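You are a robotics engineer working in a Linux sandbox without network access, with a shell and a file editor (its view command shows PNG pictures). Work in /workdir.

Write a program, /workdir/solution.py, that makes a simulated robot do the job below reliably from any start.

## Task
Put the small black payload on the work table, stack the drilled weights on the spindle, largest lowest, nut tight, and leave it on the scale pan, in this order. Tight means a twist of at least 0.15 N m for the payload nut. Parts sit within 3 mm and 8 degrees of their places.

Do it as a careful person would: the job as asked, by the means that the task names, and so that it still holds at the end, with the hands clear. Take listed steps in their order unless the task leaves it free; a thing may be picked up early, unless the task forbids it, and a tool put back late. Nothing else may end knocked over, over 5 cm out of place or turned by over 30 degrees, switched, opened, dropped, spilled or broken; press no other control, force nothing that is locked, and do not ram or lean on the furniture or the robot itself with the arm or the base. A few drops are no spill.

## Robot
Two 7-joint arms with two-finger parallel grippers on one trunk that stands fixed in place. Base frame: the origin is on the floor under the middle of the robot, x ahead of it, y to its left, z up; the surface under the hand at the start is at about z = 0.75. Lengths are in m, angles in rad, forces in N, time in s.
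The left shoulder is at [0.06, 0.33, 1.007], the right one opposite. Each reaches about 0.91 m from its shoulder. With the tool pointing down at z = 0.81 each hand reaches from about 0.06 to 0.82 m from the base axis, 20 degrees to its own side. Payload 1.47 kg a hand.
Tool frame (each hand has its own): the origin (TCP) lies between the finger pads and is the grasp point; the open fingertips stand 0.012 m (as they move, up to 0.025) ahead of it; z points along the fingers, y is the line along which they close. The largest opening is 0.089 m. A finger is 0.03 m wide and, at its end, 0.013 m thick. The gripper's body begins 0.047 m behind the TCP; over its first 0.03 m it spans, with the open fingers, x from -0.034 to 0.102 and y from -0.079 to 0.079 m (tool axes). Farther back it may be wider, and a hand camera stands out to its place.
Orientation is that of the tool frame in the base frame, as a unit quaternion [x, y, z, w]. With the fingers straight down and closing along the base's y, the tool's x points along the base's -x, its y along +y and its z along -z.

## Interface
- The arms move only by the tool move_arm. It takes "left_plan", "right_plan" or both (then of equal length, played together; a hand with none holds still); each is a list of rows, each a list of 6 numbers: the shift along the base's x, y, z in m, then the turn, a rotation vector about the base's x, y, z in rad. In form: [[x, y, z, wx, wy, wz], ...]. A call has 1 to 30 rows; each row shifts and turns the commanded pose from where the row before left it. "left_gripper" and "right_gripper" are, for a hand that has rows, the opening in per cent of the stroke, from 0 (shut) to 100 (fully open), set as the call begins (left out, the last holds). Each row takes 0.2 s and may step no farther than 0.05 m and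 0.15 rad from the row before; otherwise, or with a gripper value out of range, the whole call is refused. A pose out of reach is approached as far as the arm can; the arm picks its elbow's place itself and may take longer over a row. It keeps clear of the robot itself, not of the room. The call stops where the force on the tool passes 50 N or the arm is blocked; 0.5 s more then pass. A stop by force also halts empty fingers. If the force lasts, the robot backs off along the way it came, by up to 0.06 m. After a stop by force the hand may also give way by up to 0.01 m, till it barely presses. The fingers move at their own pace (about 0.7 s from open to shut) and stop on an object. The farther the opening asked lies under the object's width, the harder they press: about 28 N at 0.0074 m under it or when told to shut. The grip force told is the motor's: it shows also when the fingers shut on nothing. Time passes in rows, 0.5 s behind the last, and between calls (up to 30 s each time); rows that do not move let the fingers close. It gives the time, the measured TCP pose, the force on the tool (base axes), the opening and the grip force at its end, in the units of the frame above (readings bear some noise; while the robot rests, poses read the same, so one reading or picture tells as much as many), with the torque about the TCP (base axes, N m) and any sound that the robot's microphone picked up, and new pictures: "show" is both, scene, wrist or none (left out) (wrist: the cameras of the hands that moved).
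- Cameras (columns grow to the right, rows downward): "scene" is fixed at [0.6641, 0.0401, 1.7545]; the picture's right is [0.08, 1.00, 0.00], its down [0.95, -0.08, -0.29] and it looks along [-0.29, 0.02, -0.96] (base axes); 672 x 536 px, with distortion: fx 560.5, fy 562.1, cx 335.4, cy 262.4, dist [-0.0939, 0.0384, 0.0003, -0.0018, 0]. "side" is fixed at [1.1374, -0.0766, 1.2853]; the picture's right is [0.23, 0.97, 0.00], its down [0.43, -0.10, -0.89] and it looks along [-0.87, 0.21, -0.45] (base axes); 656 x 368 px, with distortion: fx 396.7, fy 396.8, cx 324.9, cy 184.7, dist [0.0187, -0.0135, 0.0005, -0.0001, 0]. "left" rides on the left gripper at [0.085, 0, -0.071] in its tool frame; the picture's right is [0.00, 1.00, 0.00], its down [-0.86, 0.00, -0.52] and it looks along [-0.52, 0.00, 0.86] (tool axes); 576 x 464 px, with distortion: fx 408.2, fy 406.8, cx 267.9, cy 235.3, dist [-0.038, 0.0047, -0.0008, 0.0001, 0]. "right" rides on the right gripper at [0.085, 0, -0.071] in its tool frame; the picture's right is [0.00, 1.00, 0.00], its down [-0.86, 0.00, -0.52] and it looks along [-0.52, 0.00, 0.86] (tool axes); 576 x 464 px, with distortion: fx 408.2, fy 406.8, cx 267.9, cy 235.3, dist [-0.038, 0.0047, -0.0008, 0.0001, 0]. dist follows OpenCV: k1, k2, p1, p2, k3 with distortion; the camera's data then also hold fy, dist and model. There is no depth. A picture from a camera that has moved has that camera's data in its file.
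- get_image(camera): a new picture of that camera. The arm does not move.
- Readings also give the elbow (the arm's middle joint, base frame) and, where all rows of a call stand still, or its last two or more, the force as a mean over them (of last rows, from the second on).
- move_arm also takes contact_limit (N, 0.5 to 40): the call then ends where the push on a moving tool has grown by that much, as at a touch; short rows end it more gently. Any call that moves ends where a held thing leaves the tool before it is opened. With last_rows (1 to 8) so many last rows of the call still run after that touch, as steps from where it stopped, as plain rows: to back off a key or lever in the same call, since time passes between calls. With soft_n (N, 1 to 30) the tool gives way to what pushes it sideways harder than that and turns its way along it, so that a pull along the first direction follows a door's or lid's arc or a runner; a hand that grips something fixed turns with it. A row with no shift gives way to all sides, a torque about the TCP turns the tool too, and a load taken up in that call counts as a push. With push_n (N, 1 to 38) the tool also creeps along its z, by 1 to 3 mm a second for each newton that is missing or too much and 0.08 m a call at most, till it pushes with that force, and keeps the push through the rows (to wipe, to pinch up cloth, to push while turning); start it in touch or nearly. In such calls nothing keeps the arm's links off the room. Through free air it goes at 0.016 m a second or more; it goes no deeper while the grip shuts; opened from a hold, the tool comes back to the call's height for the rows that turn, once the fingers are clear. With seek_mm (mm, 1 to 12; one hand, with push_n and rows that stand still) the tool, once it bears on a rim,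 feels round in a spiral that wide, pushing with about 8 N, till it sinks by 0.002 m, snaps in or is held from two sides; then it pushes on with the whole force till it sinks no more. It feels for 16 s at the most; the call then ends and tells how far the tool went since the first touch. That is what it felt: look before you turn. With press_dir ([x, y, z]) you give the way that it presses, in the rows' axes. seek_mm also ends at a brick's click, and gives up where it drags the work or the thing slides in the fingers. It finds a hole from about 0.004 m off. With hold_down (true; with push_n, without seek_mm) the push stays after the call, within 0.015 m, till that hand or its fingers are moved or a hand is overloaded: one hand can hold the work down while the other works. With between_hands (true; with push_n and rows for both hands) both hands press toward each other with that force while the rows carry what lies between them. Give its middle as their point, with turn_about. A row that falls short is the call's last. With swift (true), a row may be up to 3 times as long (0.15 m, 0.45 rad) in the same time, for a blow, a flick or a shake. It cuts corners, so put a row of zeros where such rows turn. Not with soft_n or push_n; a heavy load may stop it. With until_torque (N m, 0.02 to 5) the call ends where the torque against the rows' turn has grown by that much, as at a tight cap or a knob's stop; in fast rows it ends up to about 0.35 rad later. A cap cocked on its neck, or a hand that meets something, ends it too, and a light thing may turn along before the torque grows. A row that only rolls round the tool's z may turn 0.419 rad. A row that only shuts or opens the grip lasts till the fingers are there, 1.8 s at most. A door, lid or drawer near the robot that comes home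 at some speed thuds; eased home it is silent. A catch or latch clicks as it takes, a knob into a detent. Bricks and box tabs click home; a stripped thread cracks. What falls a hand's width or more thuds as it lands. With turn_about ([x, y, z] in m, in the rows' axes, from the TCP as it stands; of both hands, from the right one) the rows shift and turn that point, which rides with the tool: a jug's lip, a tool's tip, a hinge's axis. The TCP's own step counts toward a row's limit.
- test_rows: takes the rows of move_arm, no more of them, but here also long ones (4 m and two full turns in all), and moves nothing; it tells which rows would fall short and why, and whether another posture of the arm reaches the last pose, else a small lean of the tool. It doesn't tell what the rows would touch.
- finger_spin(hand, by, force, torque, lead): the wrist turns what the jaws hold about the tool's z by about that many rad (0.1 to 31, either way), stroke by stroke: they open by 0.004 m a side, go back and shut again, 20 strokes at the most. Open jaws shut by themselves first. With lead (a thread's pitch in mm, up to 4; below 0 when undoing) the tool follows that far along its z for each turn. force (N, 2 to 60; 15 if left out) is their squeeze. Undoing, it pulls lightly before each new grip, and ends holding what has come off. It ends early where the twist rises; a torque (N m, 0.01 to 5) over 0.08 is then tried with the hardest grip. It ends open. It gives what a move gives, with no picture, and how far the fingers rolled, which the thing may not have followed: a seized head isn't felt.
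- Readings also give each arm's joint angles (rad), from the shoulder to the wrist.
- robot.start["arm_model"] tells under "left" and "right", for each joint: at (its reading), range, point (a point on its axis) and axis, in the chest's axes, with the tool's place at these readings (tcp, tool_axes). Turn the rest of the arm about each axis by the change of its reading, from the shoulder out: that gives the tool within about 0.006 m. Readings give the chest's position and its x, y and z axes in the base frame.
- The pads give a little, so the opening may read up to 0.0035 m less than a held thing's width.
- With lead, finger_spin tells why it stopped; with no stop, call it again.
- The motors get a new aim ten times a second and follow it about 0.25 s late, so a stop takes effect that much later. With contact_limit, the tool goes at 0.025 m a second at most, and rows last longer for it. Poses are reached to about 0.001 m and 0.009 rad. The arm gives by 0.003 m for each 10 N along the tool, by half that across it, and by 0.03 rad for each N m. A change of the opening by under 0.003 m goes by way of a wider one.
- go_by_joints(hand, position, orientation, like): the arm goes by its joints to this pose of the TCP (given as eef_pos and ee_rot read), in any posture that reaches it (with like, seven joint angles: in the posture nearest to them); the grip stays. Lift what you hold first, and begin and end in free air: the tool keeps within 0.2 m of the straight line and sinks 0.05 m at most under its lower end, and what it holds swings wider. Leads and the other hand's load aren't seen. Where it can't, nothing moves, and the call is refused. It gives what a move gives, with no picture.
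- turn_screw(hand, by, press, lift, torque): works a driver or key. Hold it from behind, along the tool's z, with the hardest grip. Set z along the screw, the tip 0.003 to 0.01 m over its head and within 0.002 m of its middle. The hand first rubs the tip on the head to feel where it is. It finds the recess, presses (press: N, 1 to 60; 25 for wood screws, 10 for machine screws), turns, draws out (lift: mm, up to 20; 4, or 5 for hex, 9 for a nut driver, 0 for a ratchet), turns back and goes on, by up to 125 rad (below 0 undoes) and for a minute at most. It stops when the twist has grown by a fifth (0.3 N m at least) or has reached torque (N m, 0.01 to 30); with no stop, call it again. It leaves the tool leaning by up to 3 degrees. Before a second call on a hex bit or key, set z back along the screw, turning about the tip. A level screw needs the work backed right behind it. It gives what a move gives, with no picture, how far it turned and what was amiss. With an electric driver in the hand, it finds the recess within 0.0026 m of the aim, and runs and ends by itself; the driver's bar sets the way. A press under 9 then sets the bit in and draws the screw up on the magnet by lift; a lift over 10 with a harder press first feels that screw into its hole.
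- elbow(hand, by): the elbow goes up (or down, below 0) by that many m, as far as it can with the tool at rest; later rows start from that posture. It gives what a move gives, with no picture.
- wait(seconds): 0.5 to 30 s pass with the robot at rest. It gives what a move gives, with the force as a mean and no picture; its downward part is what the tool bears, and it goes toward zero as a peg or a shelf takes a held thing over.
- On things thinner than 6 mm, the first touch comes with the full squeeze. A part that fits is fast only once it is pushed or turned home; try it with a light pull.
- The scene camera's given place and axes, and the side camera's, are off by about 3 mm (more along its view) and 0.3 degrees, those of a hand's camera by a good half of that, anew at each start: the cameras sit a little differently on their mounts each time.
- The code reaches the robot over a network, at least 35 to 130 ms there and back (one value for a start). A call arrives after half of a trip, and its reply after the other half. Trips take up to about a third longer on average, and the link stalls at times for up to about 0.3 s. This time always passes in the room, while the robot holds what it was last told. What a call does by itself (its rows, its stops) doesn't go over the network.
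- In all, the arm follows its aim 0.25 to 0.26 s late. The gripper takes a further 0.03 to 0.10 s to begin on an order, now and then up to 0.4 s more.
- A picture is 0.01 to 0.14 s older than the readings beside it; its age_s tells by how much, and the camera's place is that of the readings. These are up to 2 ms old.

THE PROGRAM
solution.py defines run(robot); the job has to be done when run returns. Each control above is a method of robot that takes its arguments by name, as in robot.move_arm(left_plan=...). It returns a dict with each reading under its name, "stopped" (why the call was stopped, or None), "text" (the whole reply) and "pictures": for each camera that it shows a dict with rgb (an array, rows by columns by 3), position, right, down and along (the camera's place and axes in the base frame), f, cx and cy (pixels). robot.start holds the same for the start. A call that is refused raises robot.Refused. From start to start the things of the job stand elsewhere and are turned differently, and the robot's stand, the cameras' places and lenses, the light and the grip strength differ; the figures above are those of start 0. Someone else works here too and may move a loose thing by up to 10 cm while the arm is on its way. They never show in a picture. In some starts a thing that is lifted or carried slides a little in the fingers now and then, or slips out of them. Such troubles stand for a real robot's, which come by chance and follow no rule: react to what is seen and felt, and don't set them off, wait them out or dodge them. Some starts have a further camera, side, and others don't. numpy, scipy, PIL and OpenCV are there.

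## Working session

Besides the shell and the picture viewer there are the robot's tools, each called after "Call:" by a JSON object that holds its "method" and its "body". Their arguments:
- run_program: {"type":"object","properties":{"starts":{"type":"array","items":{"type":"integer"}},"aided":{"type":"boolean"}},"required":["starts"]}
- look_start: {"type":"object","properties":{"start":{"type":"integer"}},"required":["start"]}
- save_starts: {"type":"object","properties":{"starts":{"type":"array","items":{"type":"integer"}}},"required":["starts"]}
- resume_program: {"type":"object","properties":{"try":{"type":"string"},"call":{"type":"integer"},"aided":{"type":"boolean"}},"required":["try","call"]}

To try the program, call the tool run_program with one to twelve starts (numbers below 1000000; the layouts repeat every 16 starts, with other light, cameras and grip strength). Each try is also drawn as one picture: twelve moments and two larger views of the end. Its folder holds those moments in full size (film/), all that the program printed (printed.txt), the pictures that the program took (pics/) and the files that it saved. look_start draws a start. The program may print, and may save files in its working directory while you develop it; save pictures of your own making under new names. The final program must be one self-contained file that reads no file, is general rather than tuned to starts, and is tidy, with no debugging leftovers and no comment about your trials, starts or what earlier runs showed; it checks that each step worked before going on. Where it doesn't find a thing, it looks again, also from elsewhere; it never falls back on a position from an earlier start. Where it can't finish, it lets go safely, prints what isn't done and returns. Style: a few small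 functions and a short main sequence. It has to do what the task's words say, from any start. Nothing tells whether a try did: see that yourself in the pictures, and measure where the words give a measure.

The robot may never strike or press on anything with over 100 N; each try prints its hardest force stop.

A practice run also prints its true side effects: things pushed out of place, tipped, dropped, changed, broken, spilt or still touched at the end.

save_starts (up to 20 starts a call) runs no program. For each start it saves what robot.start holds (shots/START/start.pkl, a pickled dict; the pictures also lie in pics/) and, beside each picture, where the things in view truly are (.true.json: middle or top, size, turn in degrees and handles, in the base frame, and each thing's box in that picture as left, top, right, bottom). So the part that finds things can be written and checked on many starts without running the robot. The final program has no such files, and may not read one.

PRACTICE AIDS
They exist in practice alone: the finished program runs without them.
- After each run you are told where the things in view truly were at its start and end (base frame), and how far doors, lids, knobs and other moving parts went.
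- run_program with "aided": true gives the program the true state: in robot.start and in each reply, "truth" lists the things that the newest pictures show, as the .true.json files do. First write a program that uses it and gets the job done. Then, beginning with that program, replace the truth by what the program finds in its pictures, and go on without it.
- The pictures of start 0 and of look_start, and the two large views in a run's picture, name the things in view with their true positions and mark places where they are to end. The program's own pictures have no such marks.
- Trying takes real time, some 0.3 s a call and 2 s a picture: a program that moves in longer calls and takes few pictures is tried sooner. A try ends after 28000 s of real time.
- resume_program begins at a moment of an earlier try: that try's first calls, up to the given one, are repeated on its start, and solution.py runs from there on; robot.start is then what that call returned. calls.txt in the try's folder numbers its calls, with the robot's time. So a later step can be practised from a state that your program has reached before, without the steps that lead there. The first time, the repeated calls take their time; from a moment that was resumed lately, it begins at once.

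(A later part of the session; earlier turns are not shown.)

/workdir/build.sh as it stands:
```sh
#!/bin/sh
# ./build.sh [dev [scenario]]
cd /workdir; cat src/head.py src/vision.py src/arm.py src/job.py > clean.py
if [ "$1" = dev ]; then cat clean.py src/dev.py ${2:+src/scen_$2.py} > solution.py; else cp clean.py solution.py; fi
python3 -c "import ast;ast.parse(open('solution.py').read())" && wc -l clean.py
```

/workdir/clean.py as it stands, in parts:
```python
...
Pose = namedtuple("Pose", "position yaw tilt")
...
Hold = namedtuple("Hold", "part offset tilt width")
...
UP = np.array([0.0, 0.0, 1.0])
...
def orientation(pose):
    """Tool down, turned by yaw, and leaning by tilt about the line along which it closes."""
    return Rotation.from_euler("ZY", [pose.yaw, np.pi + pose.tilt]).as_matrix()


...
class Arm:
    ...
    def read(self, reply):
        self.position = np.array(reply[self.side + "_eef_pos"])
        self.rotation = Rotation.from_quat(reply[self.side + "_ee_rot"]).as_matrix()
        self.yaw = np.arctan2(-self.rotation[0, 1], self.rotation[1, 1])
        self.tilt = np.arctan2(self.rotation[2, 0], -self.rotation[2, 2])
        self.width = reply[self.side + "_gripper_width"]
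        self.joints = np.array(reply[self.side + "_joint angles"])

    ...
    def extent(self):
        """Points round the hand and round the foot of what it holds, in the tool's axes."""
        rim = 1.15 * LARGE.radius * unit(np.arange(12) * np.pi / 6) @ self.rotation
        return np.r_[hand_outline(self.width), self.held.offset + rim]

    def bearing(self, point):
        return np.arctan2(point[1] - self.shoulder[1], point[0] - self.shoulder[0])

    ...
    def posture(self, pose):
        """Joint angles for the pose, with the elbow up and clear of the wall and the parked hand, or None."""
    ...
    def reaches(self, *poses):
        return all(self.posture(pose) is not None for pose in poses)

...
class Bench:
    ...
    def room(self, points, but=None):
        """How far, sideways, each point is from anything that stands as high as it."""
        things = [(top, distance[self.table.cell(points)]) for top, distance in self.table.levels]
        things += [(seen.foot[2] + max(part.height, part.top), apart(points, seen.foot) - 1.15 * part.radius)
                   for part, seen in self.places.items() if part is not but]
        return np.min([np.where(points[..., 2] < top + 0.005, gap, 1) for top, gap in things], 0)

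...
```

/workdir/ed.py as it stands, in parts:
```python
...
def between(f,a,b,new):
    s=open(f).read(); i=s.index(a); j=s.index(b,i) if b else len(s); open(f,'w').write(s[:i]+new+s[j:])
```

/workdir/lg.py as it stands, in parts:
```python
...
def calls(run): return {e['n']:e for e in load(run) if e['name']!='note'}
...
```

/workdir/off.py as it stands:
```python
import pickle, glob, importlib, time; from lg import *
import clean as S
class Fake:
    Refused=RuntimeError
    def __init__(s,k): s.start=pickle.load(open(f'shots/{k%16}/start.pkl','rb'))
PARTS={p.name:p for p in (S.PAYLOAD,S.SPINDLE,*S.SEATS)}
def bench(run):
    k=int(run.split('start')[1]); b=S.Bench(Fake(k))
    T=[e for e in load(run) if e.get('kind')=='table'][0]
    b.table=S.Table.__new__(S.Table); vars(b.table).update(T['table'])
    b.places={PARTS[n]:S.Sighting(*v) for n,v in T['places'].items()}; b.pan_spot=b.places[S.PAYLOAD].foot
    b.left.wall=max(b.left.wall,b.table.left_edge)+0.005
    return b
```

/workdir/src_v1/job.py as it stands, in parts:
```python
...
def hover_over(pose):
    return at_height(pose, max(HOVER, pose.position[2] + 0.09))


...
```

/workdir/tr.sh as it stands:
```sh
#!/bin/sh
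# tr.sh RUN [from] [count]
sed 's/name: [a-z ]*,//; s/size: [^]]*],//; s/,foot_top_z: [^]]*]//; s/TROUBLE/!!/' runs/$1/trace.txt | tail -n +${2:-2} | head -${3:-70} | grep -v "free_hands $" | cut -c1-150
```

```bash
cd /workdir; for s in 8 9 3; do echo "######## $s"; ./tr.sh 040_start$s 2 300 | grep -v "skim\|route\|reach_nut\|calibrate\|enters\|sight_rod\|slip_on $" | cut -c1-125 | sed '/turn_nut/,$d' | grep -v "take_hold.*,,"; done
```

```text
######## 8
15 t36 approach (pay,l,([0.659,0.182,0.883]),yaw,175,tilt,0,room,36.0,([2.5,-0.2],0.0,0),lean,0,(1.2))
26 t68 put_on_table [0.4   0.212 0.941]
26 t68 clear_pan 
=== lay
29 t73 approach (pay,l,([0.401,0.211,0.776]),yaw,315,tilt,0,room,20.0,([-2.2,0.6],0.0,0),lean,0,(1.34))
35 t101 take_hold (pay,[2.1,0.7,29.4],45.9,loose,([-2.2,0.6],0.0,0))
55 t132 turn_over ((1.4),{centre: [0.356,0.215,0.773],yaw: -13.0,tilt: 82})
59 t144 approach (pay,l,([0.36 ,0.225,0.779]),yaw,243,tilt,-16,room,36.9,([8.3,17.2],15.0,82),lean,82,(0.59))
64 t163 take_hold (pay,[-13.2,-0.7,32.6],53.2,loose,([-5.4,-9.5],15.0,82))
84 t189 turn_over (3.1,{centre: [0.388,0.239,0.768],yaw: -79.0,tilt: 180})
87 t196 approach (pay,l,([0.39 ,0.246,0.779]),yaw,251,tilt,-16,room,16.5,([0.1,0.6],0.0,180),lean,180,(0.94))
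=== laid {centre: [0.388,0.239,0.768],yaw: -79.0,tilt: 180}
90 t205 approach (pay,l,([0.39 ,0.246,0.779]),yaw,251,tilt,-16,room,16.5,([0.1,0.6],0.0,180),lean,180,(0.94))
94 t219 take_hold !! the fingers missed the payload
94 t219 turn_over !! the fingers missed the payload
94 t219 clear_pan !! the fingers missed the payload
113 t287 approach (pay,l,([0.379,0.153,0.779]),yaw,251,tilt,-16,room,11.3,([-0.6,0.4],0.0,180),lean,180,(0.96))
117 t301 take_hold (pay,[1.5,-0.3,28.4],53.0,loose,([-0.6,0.4],0.0,180))
137 t329 turn_over ((2.0),{centre: [0.386,0.257,0.773],yaw: -48.0,tilt: 112})
140 t336 approach (pay,l,([0.386,0.262,0.779]),yaw,254,tilt,-16,room,25.3,([-5.4,-15.9],16.0,112),lean,112,(0.59))
144 t352 take_hold (pay,[-12.4,0.1,33.0],53.1,loose,([-5.4,-15.9],16.0,112))
164 t378 turn_over (0.0,{centre: [0.402,0.27,0.768],yaw: 49.0,tilt: 0})
167 t386 approach (pay,l,([0.401,0.272,0.776]),yaw,288,tilt,0,room,16.0,([-1.2,1.8],0.0,0),lean,0,(1.4))
177 t412 put_on_table [0.4  0.22 0.94]
177 t412 clear_pan 
205 t464 approach (lar,r,([ 0.424,-0.045, 0.776]),yaw,49,tilt,0,room,14.8,([-0.5,-0.0],0.0,0),lean,0,(0.98))
209 t477 take_hold (lar,[0.1,-0.1,25.0],52.9,loose,([-0.5,-0.0],0.0,0))
216 t487 put_on_table [ 0.424 -0.044  0.939]
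219 t493 approach (lar,r,([ 0.424,-0.043, 0.776]),yaw,79,tilt,0,room,25.1,([0.1,-0.3],0.0,0),lean,0,(0.98))
237 t538 approach (med,r,([ 0.494,-0.059, 0.782]),yaw,156,tilt,32,room,12.0,([0.1,0.4],0.0,0),lean,0,(0.96))
241 t549 take_hold (med,[-5.6,-0.1,32.9],34.1,loose,([0.1,0.4],0.0,0))
248 t559 put_on_table [ 0.485 -0.048  0.94 ]
251 t564 approach (med,r,([ 0.497,-0.052, 0.777]),yaw,156,tilt,0,room,20.0,([0.5,-0.7],0.0,0),lean,0,(0.95))
270 t611 approach (sma,r,([ 0.609,-0.031, 0.778]),yaw,71,tilt,0,room,16.5,([-0.7,-0.4],0.0,0),lean,0,(0.8))
274 t623 take_hold (sma,[0.3,0.1,28.1],31.2,loose,([-0.7,-0.4],0.0,0))
281 t634 put_on_table [ 0.6   -0.036  0.94 ]
284 t639 approach (sma,r,([ 0.601,-0.035, 0.778]),yaw,101,tilt,0,room,11.3,([0.1,-0.3],0.0,0),lean,0,(0.89))
303 t676 approach (nut,r,([ 0.671,-0.06 , 0.778]),yaw,135,tilt,0,room,12.6,([-0.1,0.3],0.0,0),lean,0,(0.95))
######## 9
15 t34 approach (pay,l,([0.628,0.191,0.883]),yaw,171,tilt,0,room,32.0,([2.6,-2.9],0.0,0),lean,0,(1.17))
25 t76 put_on_table [0.391 0.276 0.939]
25 t76 clear_pan 
=== lay
28 t80 approach (pay,l,([0.394,0.278,0.776]),yaw,311,tilt,0,room,16.0,([-0.6,3.5],0.0,0),lean,0,(1.34))
33 t101 take_hold (pay,[1.0,-0.3,28.8],46.1,loose,([-0.6,3.5],0.0,0))
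35 t107 turn_over !! no way to carry the payload
36 t109 put_on_table !! no way to carry the payload
36 t109 free_hands !! no way to carry the payload
37 t113 put_on_table !! no way to carry the payload
37 t113 free_hands !! no way to carry the payload
38 t116 put_on_table !! no way to carry the payload
38 t116 free_hands !! no way to carry the payload
56 t174 approach (pay,r,([0.353,0.237,0.776]),yaw,251,tilt,0,room,24.0,([2.2,0.1],0.0,0),lean,0,(1.33))
66 t202 put_on_table [0.369 0.229 0.941]
66 t202 clear_pan 
94 t249 approach (lar,l,([ 0.384,-0.063, 0.776]),yaw,135,tilt,0,room,12.0,([-0.2,0.5],0.0,0),lean,0,(0.98))
98 t263 take_hold (lar,[0.0,-0.1,25.1],51.1,loose,([-0.2,0.5],0.0,0))
105 t273 put_on_table [ 0.384 -0.06   0.939]
108 t277 approach (lar,l,([ 0.383,-0.059, 0.776]),yaw,122,tilt,0,room,24.0,([-0.7,-0.1],0.0,0),lean,0,(0.99))
126 t311 approach (med,l,([ 0.478,-0.035, 0.782]),yaw,160,tilt,32,room,20.4,([0.2,-0.3],0.0,0),lean,0,(0.95))
130 t322 take_hold (med,[-4.8,1.1,33.1],34.3,loose,([0.2,-0.3],0.0,0))
137 t333 put_on_table [ 0.467 -0.03   0.939]
140 t339 approach (med,l,([ 0.481,-0.035, 0.777]),yaw,161,tilt,0,room,24.0,([0.1,-0.1],0.0,0),lean,0,(0.95))
158 t375 approach (sma,l,([ 0.564,-0.042, 0.778]),yaw,129,tilt,0,room,12.6,([-0.8,0.2],0.0,0),lean,0,(0.97))
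162 t388 take_hold (sma,[-0.0,0.4,28.0],31.2,loose,([-0.8,0.2],0.0,0))
169 t397 put_on_table [ 0.567 -0.044  0.938]
172 t403 approach (sma,l,([ 0.569,-0.045, 0.778]),yaw,99,tilt,0,room,32.2,([-0.2,0.1],0.0,0),lean,0,(0.96))
191 t445 approach (nut,r,([ 0.663,-0.089, 0.778]),yaw,150,tilt,0,room,29.1,([-0.4,0.6],0.0,0),lean,0,(0.92))
######## 3
15 t38 approach (pay,l,([0.512,0.266,0.883]),yaw,189,tilt,0,room,32.2,([0.4,-0.4],0.0,0),lean,0,(1.17))
25 t66 put_on_table [0.656 0.268 0.939]
25 t66 clear_pan 
=== lay
28 t72 approach (pay,l,([0.657,0.267,0.776]),yaw,189,tilt,0,room,44.0,([0.2,-0.4],0.0,0),lean,0,(1.39))
33 t89 take_hold (pay,[2.3,0.3,28.7],46.0,loose,([0.2,-0.4],0.0,0))
53 t118 turn_over ((1.4),{centre: [0.691,0.213,0.773],yaw: 9.0,tilt: 82})
56 t128 approach (pay,l,([0.69 ,0.215,0.779]),yaw,293,tilt,-16,room,28.0,([7.7,-17.4],15.0,82),lean,82,(0.79))
61 t151 take_hold (pay,[-12.9,-1.1,32.5],53.3,loose,([-4.1,10.2],15.0,82))
81 t176 turn_over (3.1,{centre: [0.685,0.186,0.768],yaw: 78.0,tilt: 180})
84 t186 approach (pay,l,([0.686,0.181,0.779]),yaw,108,tilt,-16,room,36.0,([-1.3,1.1],0.0,180),lean,180,(0.96))
=== laid {centre: [0.685,0.186,0.768],yaw: 78.0,tilt: 180}
87 t195 approach (pay,l,([0.686,0.181,0.779]),yaw,108,tilt,-16,room,36.0,([-1.3,1.2],0.0,180),lean,180,(0.97))
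91 t209 take_hold !! the fingers missed the payload
91 t209 turn_over !! the fingers missed the payload
91 t209 clear_pan !! the fingers missed the payload
124 t317 approach (pay,l,([0.687,0.1  ,0.779]),yaw,44,tilt,-16,room,8.7,([0.3,0.9],0.0,180),lean,180,(0.91))
128 t331 take_hold (pay,[1.8,0.2,28.5],53.3,loose,([0.3,0.9],0.0,180))
147 t356 turn_over ((2.0),{centre: [0.684,0.124,0.773],yaw: 160.0,tilt: 112})
150 t363 approach (pay,l,([0.683,0.126,0.779]),yaw,103,tilt,-16,room,32.0,([-4.4,17.2],16.0,112),lean,112,(0.58))
154 t380 take_hold (pay,[-7.5,0.2,31.7],53.2,loose,([-4.4,17.2],16.0,112))
174 t406 turn_over (0.0,{centre: [0.683,0.153,0.768],yaw: -105.0,tilt: 0})
177 t414 approach (pay,l,([0.682,0.152,0.776]),yaw,134,tilt,0,room,36.0,([-1.1,-0.6],0.0,0),lean,0,(1.47))
187 t442 put_on_table [0.68  0.156 0.94 ]
187 t442 clear_pan 
215 t489 approach (lar,r,([0.289,0.193,0.776]),yaw,9,tilt,0,room,12.0,([-0.4,0.7],0.0,0),lean,0,(0.81))
219 t502 take_hold (lar,[1.0,-0.0,24.9],53.2,loose,([-0.4,0.7],0.0,0))
227 t519 put_on_table [0.304 0.053 0.941]
230 t524 approach (lar,r,([0.301,0.05 ,0.778]),yaw,39,tilt,-8,room,9.1,([-0.9,-0.2],0.0,0),lean,0,(0.97))
247 t568 approach (med,r,([0.548,0.034,0.782]),yaw,318,tilt,32,room,12.0,([-0.0,-0.6],0.0,0),lean,0,(0.83))
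251 t580 take_hold (med,[-4.9,-0.2,33.7],39.6,loose,([-0.0,-0.6],0.0,0))
259 t592 put_on_table [0.562 0.026 0.941]
262 t602 approach (med,r,([0.552,0.036,0.777]),yaw,108,tilt,0,room,28.3,([0.2,-0.8],0.0,0),lean,0,(0.97))
281 t642 approach (sma,l,([0.684,0.057,0.778]),yaw,151,tilt,0,room,32.9,([-0.1,0.5],0.0,0),lean,0,(0.96))
285 t654 take_hold (sma,[0.3,-1.3,27.4],27.2,loose,([-0.1,0.5],0.0,0))
292 t664 put_on_table [0.681 0.051 0.942]
295 t669 approach (sma,l,([0.68 ,0.05 ,0.778]),yaw,151,tilt,0,room,39.0,([0.1,-0.1],0.0,0),lean,0,(0.97))
314 t712 approach (nut,r,([ 0.672,-0.08 , 0.778]),yaw,105,tilt,0,room,8.9,([0.1,0.0],0.0,0),lean,0,(0.93))
```

```bash
cd /workdir; python3 lg.py 040_start9 32 39 l | cut -c1-150; ./tr.sh 040_start9 8 16; cat > t_nw.py <<'E'
from off import *
import lg
run='040_start9'
b=bench(run); C=lg.calls(run)
arm=b.left; arm.read(C[35]['r']); arm.aim=arm.position,arm.rotation
del b.places[S.PAYLOAD]
arm.held=S.Hold(S.PAYLOAD,np.array([1,-0.3,28.8])/1000,np.radians(-16),0.046)
print(arm.wall, b.table.left_edge, np.degrees(arm.tilt),np.degrees(arm.yaw-arm.bearing(arm.position))%360)
for z in np.arange(0.78,1.05,0.03):
    p=S.Pose(np.r_[arm.position[:2],z],arm.yaw,arm.tilt)
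    pts=p.position+arm.extent()@S.orientation(p).T
    r=b.room(pts)
    print(round(z,2), arm.posture(p), r.min().round(3), pts[r.argmin()].round(3))
print(arm.model['range'].T)
E
./py t_nw.py
```

```text
32 t99.2 move [('l',30,[0.0,0.0,-0.1606,0.0,0.0,0.0])] {'contact_limit': 5} |l [0.3903,0.2827,0.7779] y310.8 F[0.2,0.3,0.2] T[0.0,0.0,-0.03] w0.0705 g
33 t100.9 move [('l',1,[0.0,0.0,0.0,0.0,0.0,0.0])] {'left_gripper': 0.0} |l [0.3902,0.2831,0.778] y310.6 F[0.2,0.2,-0.2] T[0.02,-0.02,-0.02] w0.0461 g
34 t103.8 move [('l',1,[0.0,0.0,0.015,0.0,0.0,0.0])]  |l [0.3903,0.2826,0.7923] y310.6 F[-0.3,0.8,-3.3] T[-0.01,0.03,-0.04] w0.0461 g28.0
35 t106.7 move [('l',6,[-0.0448,-0.0386,0.0,0.0,0.0,0.0])] {'contact_limit': 8} |l [0.3454,0.2443,0.7925] y310.6 F[-0.8,0.2,-2.3] T[0.04,0.03,0.01] w0
36 t109.4 move [('l',1,[0.0,0.0,0.0,0.0,0.0,0.0])] {'contact_limit': 8} |l [0.3453,0.2443,0.7925] y310.6 F[-0.9,0.3,-3.3] T[0.02,0.01,0.01] w0.0461 g2
37 t112.7 move [('l',1,[0.0,0.0,0.0,0.0,0.0,0.0])] {'contact_limit': 8} |l [0.3453,0.2443,0.7925] y310.6 F[0.3,0.9,-2.7] T[0.03,0.0,0.0] w0.0461 g28.1
38 t116.4 move [('l',1,[0.0,0.0,0.0,0.0,0.0,0.0])] {'contact_limit': 8} |l [0.3453,0.2443,0.7925] y310.6 F[0.8,0.2,-2.2] T[0.01,0.06,-0.01] w0.0461 g2
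39 t121.5 move [('l',9,[0.0,0.0,-0.0444,0.0,0.0,0.0])] {'contact_limit': 6} |l [0.3451,0.2439,0.7779] y310.6 F[-0.1,1.1,-2.1] T[0.06,0.02,0.02] w0.046
=== lay
28 t80 approach (pay,l,([0.394,0.278,0.776]),yaw,311,tilt,0,room,16.0,([-0.6,3.5],0.0,0),lean,0,(1.34))
33 t101 take_hold (pay,[1.0,-0.3,28.8],46.1,loose,([-0.6,3.5],0.0,0))
   skim 59 lift 14 left 0
35 t107 turn_over !! no way to carry the payload
   skim 0 lift 0 left 11
36 t109 put_on_table !! no way to carry the payload
36 t109 free_hands !! no way to carry the payload
   skim 0 lift 0 left 11
37 t113 put_on_table !! no way to carry the payload
37 t113 free_hands !! no way to carry the payload
   skim 0 lift 0 left 11
38 t116 put_on_table !! no way to carry the payload
38 t116 free_hands !! no way to carry the payload
56 t174 approach (pay,r,([0.353,0.237,0.776]),yaw,251,tilt,0,room,24.0,([2.2,0.1],0.0,0),lean,0,(1.33))
59 t190 take_hold (pay,[0.8,-0.3,25.2],45.9,,([2.2,0.1],0.0,0))
0.4530000000000007 0.4480000000000007 -15.83804064212095 327.3314376027394
0.78 [ 0.3718 -0.2054  0.      2.9834  0.8332  0.1748  1.8413] 0.062 [0.4   0.265 0.834]
0.81 [ 0.2871 -0.3787  0.      3.012   0.5065  0.3114  2.098 ] 0.062 [0.4   0.265 0.864]
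0.84 None 0.062 [0.4   0.265 0.894]
0.87 None 0.07 [0.386 0.252 0.852]
0.9 None 0.07 [0.386 0.252 0.882]
0.93 None 0.08 [0.376 0.239 0.902]
0.96 None 0.168 [0.369 0.283 0.956]
0.99 None 0.18 [0.368 0.274 0.964]
1.02 None 1.0 [0.376 0.244 1.002]
1.05 None 1.0 [0.376 0.244 1.032]
[[-3.0543 -2.0246 -3.0543 -0.0524 -3.0543 -1.6581 -3.0543]
 [ 3.0543  2.0595  3.0543  3.1591  3.0543  3.1067  3.0543]]
```

```bash
cd /workdir; cat > /tmp/e7.py <<'E'
from ed import *
between(J,'''        points = arm.position + arm.extent() @ arm.rotation.T
        shifts''','''        start, end = arm.aim[0]''','''        def is_clear(shift):
            pose = Pose(arm.position + shift, arm.yaw, arm.tilt)
            return self.room(points + shift).min() > 0.012 and arm.reaches(pose, hover_over(pose))

        points = arm.position + arm.extent() @ arm.rotation.T
        shifts = np.linspace(0, 1, 25)[:, None] * (goal.position - arm.position) * [1, 1, 0]
        ends = [np.zeros(3)]
        for lift in (0.015, 0.03, 0.045):
            ends += takewhile(is_clear, shifts + lift * UP)
''')
E
./py /tmp/e7.py; ./build.sh; grep -n "def skim" -A20 src/job.py; cat t_fall.py | head -40; cat t_slips.py
```

```text
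1175 clean.py
147:    def skim(self, arm, goal):
148-        """Feel the way toward the goal, as far as the held part can go close over what it stood on."""
149-        def is_clear(shift):
150-            pose = Pose(arm.position + shift, arm.yaw, arm.tilt)
151-            return self.room(points + shift).min() > 0.012 and arm.reaches(pose, hover_over(pose))
152-
153-        points = arm.position + arm.extent() @ arm.rotation.T
154-        shifts = np.linspace(0, 1, 25)[:, None] * (goal.position - arm.position) * [1, 1, 0]
155-        ends = [np.zeros(3)]
156-        for lift in (0.015, 0.03, 0.045):
157-            ends += takewhile(is_clear, shifts + lift * UP)
158-        start, end = arm.aim[0], arm.aim[0] + max(ends, key=lambda shift: np.hypot(*shift[:2]) - shift[2])
159-        arm.rise(end[2])
160-        if arm.feel_to(end, limit=8, step=0.01):
161-            arm.feel_to(np.r_[start[:2], end[2]], limit=8, step=0.01)
162-            part = arm.held.part
163-            arm.let_go()
164-            raise Trouble(f"the {part.name} touched something while it was carried")
165-
166-    def routes(self, arm, goal, lowest):
167-        """Clear ways for the held part to a place over the goal: the roomy, low and short ones first."""
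from lg import *
import clean as S, time
from holes import crop
from mont import mont
NM={'small black payload':S.PAYLOAD,'large drilled weight':S.LARGE,'medium drilled weight':S.MEDIUM,'small drilled weight':S.SMALL,'payload nut':S.NUT}
def cases(run,first):
    C=calls(run); ks=[k for k in C if C[k].get('pics') and k>=first]; T={}
    for k in ks: T.update(C[k]['truth'])
    return C,ks,T
if __name__=='__main__':
  ims=[];lab=[]
  for run,first in (('017_start4',88),('017_start8',115),('017_start3',880)):
    C,ks,T=cases(run,first)
    for k in ks:
        p=pic(C[k]); v=S.View(p); out=[]
        for name,part in NM.items():
            c=np.array(T[name]['centre']); u,w=v.project(c)
            if name not in C[k]['truth'] or not(20<u<556 and 20<w<444) or T[name]['tilt']<5: continue
            t0=time.time(); F=list(S.find_fallen(v,part,S.TABLE))
            mid=lambda s:s.foot+S.corners(part,s.lean)[:,0].mean()*S.unit(np.array(s.yaw))
            near=[s for s in F if S.apart(mid(s),c)<.015]; far=[s for s in F if S.apart(mid(s),c)>=.015 and abs(s.misfit)<.0012]
            if not near: out.append(f'{part.name[:3]}:-'); continue
            up=S.fit_outline(v,part,np.r_[c[:2],S.TABLE],.006)
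            sd=max([s for s in near if s.lean<2],key=lambda s:s.score,default=None); iv=max([s for s in near if s.lean>2],key=lambda s:s.score,default=None)
            f=lambda s:f'{s.score:.2f}' if s else '-'
            b=max(near,key=lambda s:s.score)
            out.append(f"{part.name[:3]}{T[name]['tilt']}:s{f(sd)} i{f(iv)} u{f(up)} y{np.degrees(b.yaw)%360:.0f} m{b.misfit*1000:.1f} F{max([s.score for s in far],default=0):.2f}")
        print(run[9:],k,f'{v.eye[2]:.2f}',' | '.join(out))
from lg import *
import glob, os
tot=0; rows=[]; expo=[]
for d in sorted(glob.glob('runs/0[12][0-9]_*')+glob.glob('runs/03*_*')):
    run=d[5:]
    if not os.path.exists(d+'/log.pkl') or int(run[:3])<14: continue
    try: L=load(run)
    except Exception: continue
    cur=None
    for e in L:
        if not isinstance(e,dict) or 'name' not in e: continue
        if e['name']=='note':
            if e['kind']=='pick': cur=dict(part=e['part'],side=e['side'],t0=None,path=0,last=None,z0=None,n=0)
            continue
        r=e['r']
        if not cur or cur['side']+'_eef_pos' not in r: continue
        s=cur['side']; p=np.array(r[s+'_eef_pos']); w=r[s+'_gripper_width']
        if cur['last'] is None: cur['last']=p; cur['z0']=p[2]; cur['tl']=r['time']; cur['w']=w if w>0.003 else 0.02
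        if e['kw'].get(s+'_gripper',0)>0: tot+=1; cur=None; continue
        if cur['t0'] is None and (p[2]>cur['z0']+0.005 or e is not None and 'left the tool' in str(r.get('stopped'))): cur['t0']=r['time']-1
        cur['path']+=np.linalg.norm(p-cur['last']); cur['last']=p
        if w<0.5*cur['w'] or 'left the tool' in str(r.get('stopped')):
            rows.append((run,cur['part'][:4],round(r['time']-(cur['t0'] or r['time']),1),round(cur['path'],2),round(p[2]-cur['z0'],3),e['name'][:4])); tot+=1; cur=None
print(tot,len(rows))
for r in rows: print(*r)
```

```bash
cd /workdir; cp -r src src_v8; ./build.sh dev
```

```text
1175 clean.py
```

Call:
{"method": "run_program", "body": {"starts": [92,93,94,95,96,97,98,99,100,101,104,106], "aided": true}}

```text
start 92: the program ran to its end; ended at 742 s after 327 calls; force stops 0; side effects: none; picture: runs/041_start92/film.png
truly, at the start (base frame, m): small black payload middle [0.508, 0.263, 0.875], turned 7.0 degrees; work table top [0.657, -0.15, 0.75], turned 0.0 degrees; scale pan top [0.511, 0.267, 0.857], turned -1.0 degrees; payload spindle middle [0.27, 0.14, 0.785], turned -157.0 degrees; large drilled weight middle [0.463, 0.019, 0.76], turned 59.0 degrees; medium drilled weight middle [0.681, 0.003, 0.758], turned -166.0 degrees; small drilled weight middle [0.281, -0.03, 0.756], turned -173.0 degrees; payload nut middle [0.592, 0.011, 0.757], turned 19.0 degrees; two kilo iron weight middle [0.396, 0.263, 0.879], turned 35.0 degrees; five hundred gram iron weight middle [0.396, -0.128, 0.769], turned -6.0 degrees; one kilo iron weight middle [0.3, -0.136, 0.773], turned 4.0 degrees; steel scale pan middle [0.455, 0.268, 0.851], turned -1.0 degrees; wooden weight tray middle [0.39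, -0.135, 0.758], turned 0.0 degrees; two hundred gram iron weight middle [0.468, -0.16, 0.766], turned 10.0 degrees; hundred gram iron weight middle [0.468, -0.106, 0.764], turned -12.0 degrees; lab beaker middle [0.418, -0.312, 0.797], turned 65.0 degrees
truly, at the end (base frame, m): small black payload middle [0.662, 0.259, 0.768], turned 7.0 degrees; work table top [0.657, -0.15, 0.75], turned 0.0 degrees; scale pan top [0.511, 0.267, 0.857], turned -1.0 degrees; payload spindle middle [0.505, 0.264, 0.892], turned -90.0 degrees; large drilled weight middle [0.506, 0.264, 0.877], turned 67.0 degrees; medium drilled weight middle [0.506, 0.264, 0.896], turned 103.0 degrees; small drilled weight middle [0.506, 0.265, 0.911], turned -140.0 degrees; payload nut middle [0.505, 0.264, 0.924], turned 49.0 degrees; lid middle [0.27, -0.485, 0.96], turned -55.0 degrees; water bottle middle [0.27, -0.485, 0.856], turned -55.0 degrees; ballast tub middle [0.378, -0.462, 0.793], turned 28.0 degrees; jar lid middle [0.585, -0.415, 0.834], turned -35.0 degrees; lab beaker middle [0.418, -0.312, 0.797], turned 65.0 degrees; unit key middle [0.533, 0.136, 0.821], slid to -0.0 (shut 0.0, open 0.001); tare key middle [0.515, 0.136, 0.821], slid to -0.0 (shut 0.0, open 0.001)
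truly, parts that move: scale power switch turns from -12 (shut) to 12 (open) degrees: 12 at the start, 12 to 12 on the way, 12 at the end; zero key slides from 0 (shut) to 1 (open) mm: -0 at the start, -0 to -0 on the way, -0 at the end; tare key slides from 0 (shut) to 1 (open) mm: -0 at the start, -0 to -0 on the way, -0 at the end; unit key slides from 0 (shut) to 1 (open) mm: -0 at the start, -0 to -0 on the way, -0 at the end; pieces key slides from 0 (shut) to 1 (open) mm: -0 at the start, -0 to -0 on the way, -0 at the end; memory plus key slides from 0 (shut) to 1 (open) mm: -0 at the start, -0 to -0 on the way, -0 at the end; cal key slides from 0 (shut) to 1 (open) mm: -0 at the start, -0 to -0 on the way, -0 at the end; weight case lid turns from 0 (shut) to 105 (open) degrees: -0 at the start, -0 to -0 on the way, -0 at the end
Could not put the medium weight on the spindle: the medium weight would not go on the rod.
Could not put the small weight on the spindle: the fingers missed the small weight.
Could not put the nut on the spindle: the nut slipped out of the fingers.
The nut is tight: 0.25 N m.
Done.

start 93: the program ran to its end; ended at 637 s after 278 calls; force stops 0; side effects: none; picture: runs/041_start93/film.png
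truly, at the start (base frame, m): small black payload middle [0.595, 0.263, 0.875], turned 14.0 degrees; work table top [0.757, -0.15, 0.75], turned 0.0 degrees; scale pan top [0.599, 0.268, 0.857], turned 6.0 degrees; payload spindle middle [0.461, 0.004, 0.785], turned 167.0 degrees; large drilled weight middle [0.592, 0.021, 0.76], turned -156.0 degrees; medium drilled weight middle [0.319, -0.03, 0.758], turned -174.0 degrees; small drilled weight middle [0.726, -0.041, 0.756], turned -65.0 degrees; payload nut middle [0.75, 0.135, 0.757], turned 66.0 degrees; two kilo iron weight middle [0.485, 0.25, 0.879], turned 42.0 degrees; steel scale pan middle [0.543, 0.262, 0.851], turned 6.0 degrees; scale power switch middle [0.43, 0.213, 0.805], turned to 12.0 degrees (shut -12.0, open 12.0); bench scale middle [0.546, 0.236, 0.802], turned 6.0 degrees; one kilo iron weight middle [0.4, -0.136, 0.773], turned 4.0 degrees; zero key middle [0.601, 0.137, 0.821], slid to -0.0 (shut 0.0, open 0.001); tare key middle [0.619, 0.139, 0.821], slid to -0.0 (shut 0.0, open 0.001); five hundred gram iron weight middle [0.496, -0.128, 0.769], turned -6.0 degrees
truly, at the end (base frame, m): small black payload middle [0.735, 0.308, 0.768], turned 14.0 degrees; work table top [0.757, -0.15, 0.75], turned 0.0 degrees; scale pan top [0.599, 0.268, 0.857], turned 6.0 degrees; payload spindle middle [0.462, 0.004, 0.785], turned 167.0 degrees; large drilled weight middle [0.463, 0.004, 0.77], turned 62.0 degrees; medium drilled weight middle [0.463, 0.004, 0.789], turned -119.0 degrees; small drilled weight middle [0.462, 0.004, 0.804], turned -74.0 degrees; payload nut middle [0.437, 0.033, 0.757], turned 7.0 degrees; lid middle [0.37, -0.485, 0.96], turned -55.0 degrees; water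 bottle middle [0.37, -0.485, 0.856], turned -55.0 degrees; two kilo iron weight middle [0.485, 0.25, 0.879], turned 42.0 degrees; steel scale pan middle [0.543, 0.262, 0.851], turned 6.0 degrees; ballast tub middle [0.478, -0.462, 0.793], turned 28.0 degrees
truly, parts that move: scale power switch turns from -12 (shut) to 12 (open) degrees: 12 at the start, 12 to 12 on the way, 12 at the end; zero key slides from 0 (shut) to 1 (open) mm: -0 at the start, -0 to -0 on the way, -0 at the end; tare key slides from 0 (shut) to 1 (open) mm: -0 at the start, -0 to -0 on the way, -0 at the end; unit key slides from 0 (shut) to 1 (open) mm: -0 at the start, -0 to -0 on the way, -0 at the end; pieces key slides from 0 (shut) to 1 (open) mm: -0 at the start, -0 to -0 on the way, -0 at the end; cal key slides from 0 (shut) to 1 (open) mm: -0 at the start, -0 to -0 on the way, -0 at the end; memory plus key slides from 0 (shut) to 1 (open) mm: -0 at the start, -0 to -0 on the way, -0 at the end; weight case lid turns from 0 (shut) to 105 (open) degrees: -0 at the start, -0 to -0 on the way, -0 at the end
Could not put the large weight on the spindle: the large weight has shifted in the fingers.
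Could not put the nut on the spindle: the nut slipped out of the fingers.
Could not put the nut on the spindle: the nut sits badly in the fingers.
Could not put the nut on the spindle: the hand touched something on its way to the nut.
Could not put the nut on the spindle: the hand touched something on its way to the nut.
Could not put the nut on the spindle: the hand touched something on its way to the nut.
Could not put the nut on the spindle: the hand touched something on its way to the nut.
Could not put the nut on the spindle: the hand touched something on its way to the nut.
Could not put the nut on the spindle: the nut sits badly in the fingers.
Could not put the nut on the spindle: the nut is not where it was seen.
Could not put the nut on the spindle: the hand touched something on its way to the nut.
Not done: put the nut on the spindle; tighten the nut; leave the stack on the pan.

start 94: the program ran to its end; ended at 509 s after 236 calls; force stops 0; side effects: none; picture: runs/041_start94/film.png
truly, at the start (base frame, m): small black payload middle [0.502, 0.333, 0.875], turned -4.0 degrees; work table top [0.707, -0.05, 0.75], turned 0.0 degrees; scale pan top [0.506, 0.337, 0.857], turned -12.0 degrees; payload spindle middle [0.37, 0.1, 0.785], turned -170.0 degrees; large drilled weight middle [0.442, 0.083, 0.76], turned 5.0 degrees; medium drilled weight middle [0.595, 0.081, 0.758], turned 167.0 degrees; small drilled weight middle [0.637, 0.238, 0.756], turned 95.0 degrees; payload nut middle [0.536, 0.102, 0.757], turned -136.0 degrees; two kilo iron weight middle [0.392, 0.355, 0.879], turned 24.0 degrees; steel scale pan middle [0.451, 0.348, 0.851], turned -12.0 degrees; zero key middle [0.468, 0.211, 0.821], slid to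 -0.0 (shut 0.0, open 0.001); scale power switch middle [0.329, 0.337, 0.805], turned to 12.0 degrees (shut -12.0, open 12.0); tare key middle [0.485, 0.208, 0.821], slid to -0.0 (shut 0.0, open 0.001); pieces key middle [0.46, 0.198, 0.809], slid to -0.0 (shut 0.0, open 0.001); unit key middle [0.503, 0.204, 0.821], slid to -0.0 (shut 0.0, open 0.001); memory plus key middle [0.477, 0.194, 0.809], slid to -0.0 (shut 0.0, open 0.001)
truly, at the end (base frame, m): small black payload middle [0.655, 0.341, 0.768], turned -4.0 degrees; scale pan top [0.506, 0.337, 0.857], turned -12.0 degrees; payload spindle middle [0.497, 0.328, 0.892], turned -120.0 degrees; large drilled weight middle [0.498, 0.329, 0.877], turned 55.0 degrees; medium drilled weight middle [0.498, 0.329, 0.896], turned -143.0 degrees; small drilled weight middle [0.497, 0.328, 0.911], turned 46.0 degrees; payload nut middle [0.497, 0.328, 0.924], turned -115.0 degrees; lid middle [0.32, -0.385, 0.96], turned -55.0 degrees; water bottle middle [0.32, -0.385, 0.856], turned -55.0 degrees; pencil middle [0.351, -0.599, 0.825], turned 1.0 degrees; ballast tub middle [0.428, -0.362, 0.793], turned 28.0 degrees; pen pot middle [0.335, -0.6, 0.799], turned 0.0 degrees
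truly, parts that move: zero key slides from 0 (shut) to 1 (open) mm: -0 at the start, -0 to -0 on the way, -0 at the end; scale power switch turns from -12 (shut) to 12 (open) degrees: 12 at the start, 12 to 12 on the way, 12 at the end; tare key slides from 0 (shut) to 1 (open) mm: -0 at the start, -0 to -0 on the way, -0 at the end; pieces key slides from 0 (shut) to 1 (open) mm: -0 at the start, -0 to -0 on the way, -0 at the end; unit key slides from 0 (shut) to 1 (open) mm: -0 at the start, -0 to -0 on the way, -0 at the end; memory plus key slides from 0 (shut) to 1 (open) mm: -0 at the start, -0 to -0 on the way, -0 at the end; cal key slides from 0 (shut) to 1 (open) mm: -0 at the start, -0 to -0 on the way, -0 at the end; weight case lid turns from 0 (shut) to 105 (open) degrees: -0 at the start, -0 to -0 on the way, -0 at the end
The nut is tight: 0.27 N m.
Done.

start 95: the program ran to its end; ended at 792 s after 385 calls; force stops 0; side effects: none; picture: runs/041_start95/film.png
truly, at the start (base frame, m): small black payload middle [0.508, 0.28, 0.875], turned 10.0 degrees; work table top [0.657, -0.1, 0.75], turned 0.0 degrees; scale pan top [0.511, 0.284, 0.857], turned 2.0 degrees; payload spindle middle [0.261, 0.047, 0.785], turned -88.0 degrees; large drilled weight middle [0.362, 0.057, 0.76], turned -53.0 degrees; medium drilled weight middle [0.541, 0.066, 0.758], turned -61.0 degrees; small drilled weight middle [0.647, 0.141, 0.756], turned -14.0 degrees; payload nut middle [0.448, 0.037, 0.757], turned 167.0 degrees; two kilo iron weight middle [0.396, 0.275, 0.879], turned 38.0 degrees; steel scale pan middle [0.455, 0.283, 0.851], turned 2.0 degrees; scale power switch middle [0.339, 0.243, 0.805], turned to 12.0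 degrees (shut -12.0, open 12.0); bench scale middle [0.456, 0.256, 0.802], turned 2.0 degrees; zero key middle [0.504, 0.154, 0.821], slid to -0.0 (shut 0.0, open 0.001); tare key middle [0.522, 0.154, 0.821], slid to -0.0 (shut 0.0, open 0.001); pieces key middle [0.499, 0.139, 0.809], slid to -0.0 (shut 0.0, open 0.001); unit key middle [0.54, 0.155, 0.821], slid to -0.0 (shut 0.0, open 0.001)
truly, at the end (base frame, m): small black payload middle [0.653, 0.283, 0.768], turned 10.0 degrees; scale pan top [0.511, 0.284, 0.857], turned 2.0 degrees; payload spindle middle [0.511, 0.279, 0.892], turned -177.0 degrees; large drilled weight middle [0.511, 0.279, 0.877], turned -126.0 degrees; medium drilled weight middle [0.51, 0.279, 0.896], turned 128.0 degrees; small drilled weight middle [0.511, 0.278, 0.911], turned -55.0 degrees; payload nut middle [0.511, 0.279, 0.924], turned 49.0 degrees; lid middle [0.27, -0.435, 0.96], turned -55.0 degrees; water bottle middle [0.27, -0.435, 0.856], turned -55.0 degrees; ballast tub middle [0.378, -0.412, 0.793], turned 28.0 degrees; pencil middle [0.301, -0.649, 0.825], turned 1.0 degrees; jar lid middle [0.585, -0.365, 0.834], turned -35.0 degrees; unit key middle [0.54, 0.155, 0.821], slid to -0.0 (shut 0.0, open 0.001); tare key middle [0.522, 0.154, 0.821], slid to -0.0 (shut 0.0, open 0.001)
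truly, parts that move: scale power switch turns from -12 (shut) to 12 (open) degrees: 12 at the start, 12 to 12 on the way, 12 at the end; zero key slides from 0 (shut) to 1 (open) mm: -0 at the start, -0 to -0 on the way, -0 at the end; tare key slides from 0 (shut) to 1 (open) mm: -0 at the start, -0 to -0 on the way, -0 at the end; pieces key slides from 0 (shut) to 1 (open) mm: -0 at the start, -0 to -0 on the way, -0 at the end; unit key slides from 0 (shut) to 1 (open) mm: -0 at the start, -0 to -0 on the way, -0 at the end; memory plus key slides from 0 (shut) to 1 (open) mm: -0 at the start, -0 to -0 on the way, -0 at the end; cal key slides from 0 (shut) to 1 (open) mm: -0 at the start, -0 to -0 on the way, -0 at the end; weight case lid turns from 0 (shut) to 105 (open) degrees: -0 at the start, -0 to -0 on the way, -0 at the end
Could not put the large weight on the spindle: the hand touched something on its way to the large weight.
Could not put the medium weight on the spindle: the medium weight would not go on the rod.
Could not put the small weight on the spindle: the small weight slipped out of the fingers.
The nut is tight: 0.23 N m.
Done.

start 96: the program ran to its end; ended at 600 s after 276 calls; force stops 0; side effects: none; picture: runs/041_start96/film.png
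truly, at the start (base frame, m): small black payload middle [0.493, 0.222, 0.875], turned 9.0 degrees; work table top [0.657, -0.15, 0.75], turned 0.0 degrees; scale pan top [0.496, 0.227, 0.857], turned 1.0 degrees; payload spindle middle [0.253, 0.024, 0.785], turned -87.0 degrees; large drilled weight middle [0.364, -0.011, 0.76], turned -25.0 degrees; medium drilled weight middle [0.614, 0.081, 0.758], turned 144.0 degrees; small drilled weight middle [0.477, 0.005, 0.756], turned -152.0 degrees; payload nut middle [0.619, -0.069, 0.757], turned 48.0 degrees; two kilo iron weight middle [0.382, 0.218, 0.879], turned 37.0 degrees; steel scale pan middle [0.44, 0.226, 0.851], turned 1.0 degrees; scale power switch middle [0.324, 0.187, 0.805], turned to 12.0 degrees (shut -12.0, open 12.0); five hundred gram iron weight middle [0.396, -0.128, 0.769], turned -6.0 degrees; zero key middle [0.488, 0.096, 0.821], slid to -0.0 (shut 0.0, open 0.001); one kilo iron weight middle [0.3, -0.136, 0.773], turned 4.0 degrees; pieces key middle [0.483, 0.081, 0.809], slid to -0.0 (shut 0.0, open 0.001); bench scale middle [0.441, 0.199, 0.802], turned 1.0 degrees
truly, at the end (base frame, m): small black payload middle [0.627, 0.219, 0.768], turned 9.0 degrees; work table top [0.657, -0.15, 0.75], turned 0.0 degrees; scale pan top [0.496, 0.227, 0.857], turned 1.0 degrees; payload spindle middle [0.492, 0.227, 0.892], turned -18.0 degrees; large drilled weight middle [0.493, 0.227, 0.877], turned -37.0 degrees; medium drilled weight middle [0.493, 0.227, 0.896], turned 91.0 degrees; small drilled weight middle [0.492, 0.228, 0.911], turned 84.0 degrees; payload nut middle [0.492, 0.227, 0.924], turned 86.0 degrees; lid middle [0.27, -0.485, 0.96], turned -55.0 degrees; water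 bottle middle [0.27, -0.485, 0.856], turned -55.0 degrees; ballast tub middle [0.378, -0.462, 0.793], turned 28.0 degrees; jar lid middle [0.585, -0.415, 0.834], turned -35.0 degrees; lab beaker middle [0.418, -0.312, 0.797], turned 65.0 degrees; unit key middle [0.524, 0.097, 0.821], slid to -0.0 (shut 0.0, open 0.001); tare key middle [0.506, 0.096, 0.821], slid to -0.0 (shut 0.0, open 0.001)
truly, parts that move: scale power switch turns from -12 (shut) to 12 (open) degrees: 12 at the start, 12 to 12 on the way, 12 at the end; zero key slides from 0 (shut) to 1 (open) mm: -0 at the start, -0 to -0 on the way, -0 at the end; pieces key slides from 0 (shut) to 1 (open) mm: -0 at the start, -0 to -0 on the way, -0 at the end; tare key slides from 0 (shut) to 1 (open) mm: -0 at the start, -0 to -0 on the way, -0 at the end; unit key slides from 0 (shut) to 1 (open) mm: -0 at the start, -0 to -0 on the way, -0 at the end; memory plus key slides from 0 (shut) to 1 (open) mm: -0 at the start, -0 to -0 on the way, -0 at the end; cal key slides from 0 (shut) to 1 (open) mm: -0 at the start, -0 to -0 on the way, -0 at the end; weight case lid turns from 0 (shut) to 105 (open) degrees: -0 at the start, -0 to -0 on the way, -0 at the end
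Could not put the large weight on the spindle: the large weight has shifted in the fingers.
Could not put the small weight on the spindle: the fingers missed the small weight.
The nut is tight: 0.24 N m.
Done.

start 97: the program ran to its end; ended at 551 s after 251 calls; force stops 0; side effects: none; picture: runs/041_start97/film.png
truly, at the start (base frame, m): small black payload middle [0.662, 0.182, 0.875], turned 13.0 degrees; scale pan top [0.665, 0.186, 0.857], turned 5.0 degrees; payload spindle middle [0.415, 0.111, 0.785], turned 2.0 degrees; large drilled weight middle [0.42, -0.033, 0.76], turned 83.0 degrees; medium drilled weight middle [0.511, -0.038, 0.758], turned 174.0 degrees; small drilled weight middle [0.725, -0.133, 0.756], turned -4.0 degrees; payload nut middle [0.613, -0.087, 0.757], turned -92.0 degrees; two kilo iron weight middle [0.551, 0.171, 0.879], turned 40.0 degrees; scale power switch middle [0.495, 0.136, 0.805], turned to 12.0 degrees (shut -12.0, open 12.0); steel scale pan middle [0.609, 0.182, 0.851], turned 5.0 degrees; bench scale middle [0.611, 0.155, 0.802], turned 5.0 degrees; one kilo iron weight middle [0.45, -0.186, 0.773], turned 4.0 degrees; zero key middle [0.664, 0.055, 0.821], slid to -0.0 (shut 0.0, open 0.001); pieces key middle [0.66, 0.04, 0.809], slid to -0.0 (shut 0.0, open 0.001); five hundred gram iron weight middle [0.546, -0.178, 0.769], turned -6.0 degrees
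truly, at the end (base frame, m): small black payload middle [0.416, 0.211, 0.768], turned 133.0 degrees; scale pan top [0.665, 0.186, 0.857], turned 5.0 degrees; payload spindle middle [0.659, 0.179, 0.892], turned 51.0 degrees; large drilled weight middle [0.659, 0.18, 0.877], turned 133.0 degrees; medium drilled weight middle [0.659, 0.18, 0.896], turned -156.0 degrees; small drilled weight middle [0.659, 0.18, 0.911], turned -65.0 degrees; payload nut middle [0.659, 0.179, 0.924], turned -73.0 degrees; lid middle [0.42, -0.535, 0.96], turned -55.0 degrees; water bottle middle [0.42, -0.535, 0.856], turned -55.0 degrees; two kilo iron weight middle [0.551, 0.171, 0.879], turned 40.0 degrees; steel scale pan middle [0.609, 0.182, 0.851], turned 5.0 degrees; zero key middle [0.664, 0.055, 0.821], slid to -0.0 (shut 0.0, open 0.001); tare key middle [0.682, 0.057, 0.821], slid to -0.0 (shut 0.0, open 0.001); unit key middle [0.7, 0.058, 0.821], slid to -0.0 (shut 0.0, open 0.001); pieces key middle [0.66, 0.04, 0.809], slid to -0.0 (shut 0.0, open 0.001); memory plus key middle [0.678, 0.041, 0.809], slid to -0.0 (shut 0.0, open 0.001)
truly, parts that move: scale power switch turns from -12 (shut) to 12 (open) degrees: 12 at the start, 12 to 12 on the way, 12 at the end; zero key slides from 0 (shut) to 1 (open) mm: -0 at the start, -0 to -0 on the way, -0 at the end; pieces key slides from 0 (shut) to 1 (open) mm: -0 at the start, -0 to -0 on the way, -0 at the end; tare key slides from 0 (shut) to 1 (open) mm: -0 at the start, -0 to -0 on the way, -0 at the end; unit key slides from 0 (shut) to 1 (open) mm: -0 at the start, -0 to -0 on the way, -0 at the end; memory plus key slides from 0 (shut) to 1 (open) mm: -0 at the start, -0 to -0 on the way, -0 at the end; cal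 key slides from 0 (shut) to 1 (open) mm: -0 at the start, -0 to -0 on the way, -0 at the end; weight case lid turns from 0 (shut) to 105 (open) degrees: -0 at the start, -0 to -0 on the way, -0 at the end
The nut is tight: 0.29 N m.
Done.

start 98: the program ran to its end; ended at 549 s after 256 calls; force stops 0; side effects: none; picture: runs/041_start98/film.png
truly, at the start (base frame, m): small black payload middle [0.59, 0.218, 0.875], turned 12.0 degrees; work table top [0.757, -0.2, 0.75], turned 0.0 degrees; scale pan top [0.594, 0.223, 0.857], turned 4.0 degrees; payload spindle middle [0.553, -0.05, 0.785], turned -127.0 degrees; large drilled weight middle [0.452, -0.011, 0.76], turned -137.0 degrees; medium drilled weight middle [0.721, 0.062, 0.758], turned -130.0 degrees; small drilled weight middle [0.727, -0.103, 0.756], turned -105.0 degrees; payload nut middle [0.381, -0.034, 0.757], turned -44.0 degrees; two kilo iron weight middle [0.48, 0.209, 0.879], turned 40.0 degrees; scale power switch middle [0.423, 0.175, 0.805], turned to 12.0 degrees (shut -12.0, open 12.0); steel scale pan middle [0.538, 0.219, 0.851], turned 4.0 degrees; one kilo iron weight middle [0.4, -0.186, 0.773], turned 4.0 degrees; bench scale middle [0.54, 0.193, 0.802], turned 4.0 degrees; five hundred gram iron weight middle [0.496, -0.178, 0.769], turned -6.0 degrees; zero key middle [0.591, 0.092, 0.821], slid to -0.0 (shut 0.0, open 0.001); wooden weight tray middle [0.49, -0.185, 0.758], turned 0.0 degrees
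truly, at the end (base frame, m): small black payload middle [0.742, 0.212, 0.768], turned 12.0 degrees; work table top [0.757, -0.2, 0.75], turned 0.0 degrees; scale pan top [0.594, 0.223, 0.857], turned 4.0 degrees; payload spindle middle [0.593, 0.22, 0.892], turned -78.0 degrees; large drilled weight middle [0.593, 0.221, 0.877], turned -107.0 degrees; medium drilled weight middle [0.593, 0.221, 0.896], turned -81.0 degrees; small drilled weight middle [0.593, 0.221, 0.911], turned -56.0 degrees; payload nut middle [0.593, 0.22, 0.924], turned -25.0 degrees; lid middle [0.37, -0.535, 0.96], turned -55.0 degrees; water bottle middle [0.37, -0.535, 0.856], turned -55.0 degrees; two kilo iron weight middle [0.48, 0.209, 0.879], turned 40.0 degrees; steel scale pan middle [0.538, 0.219, 0.851], turned 4.0 degrees; unit key middle [0.627, 0.094, 0.821], slid to -0.0 (shut 0.0, open 0.001); tare key middle [0.609, 0.093, 0.821], slid to -0.0 (shut 0.0, open 0.001); zero key middle [0.591, 0.092, 0.821], slid to -0.0 (shut 0.0, open 0.001); ballast tub middle [0.478, -0.512, 0.793], turned 28.0 degrees
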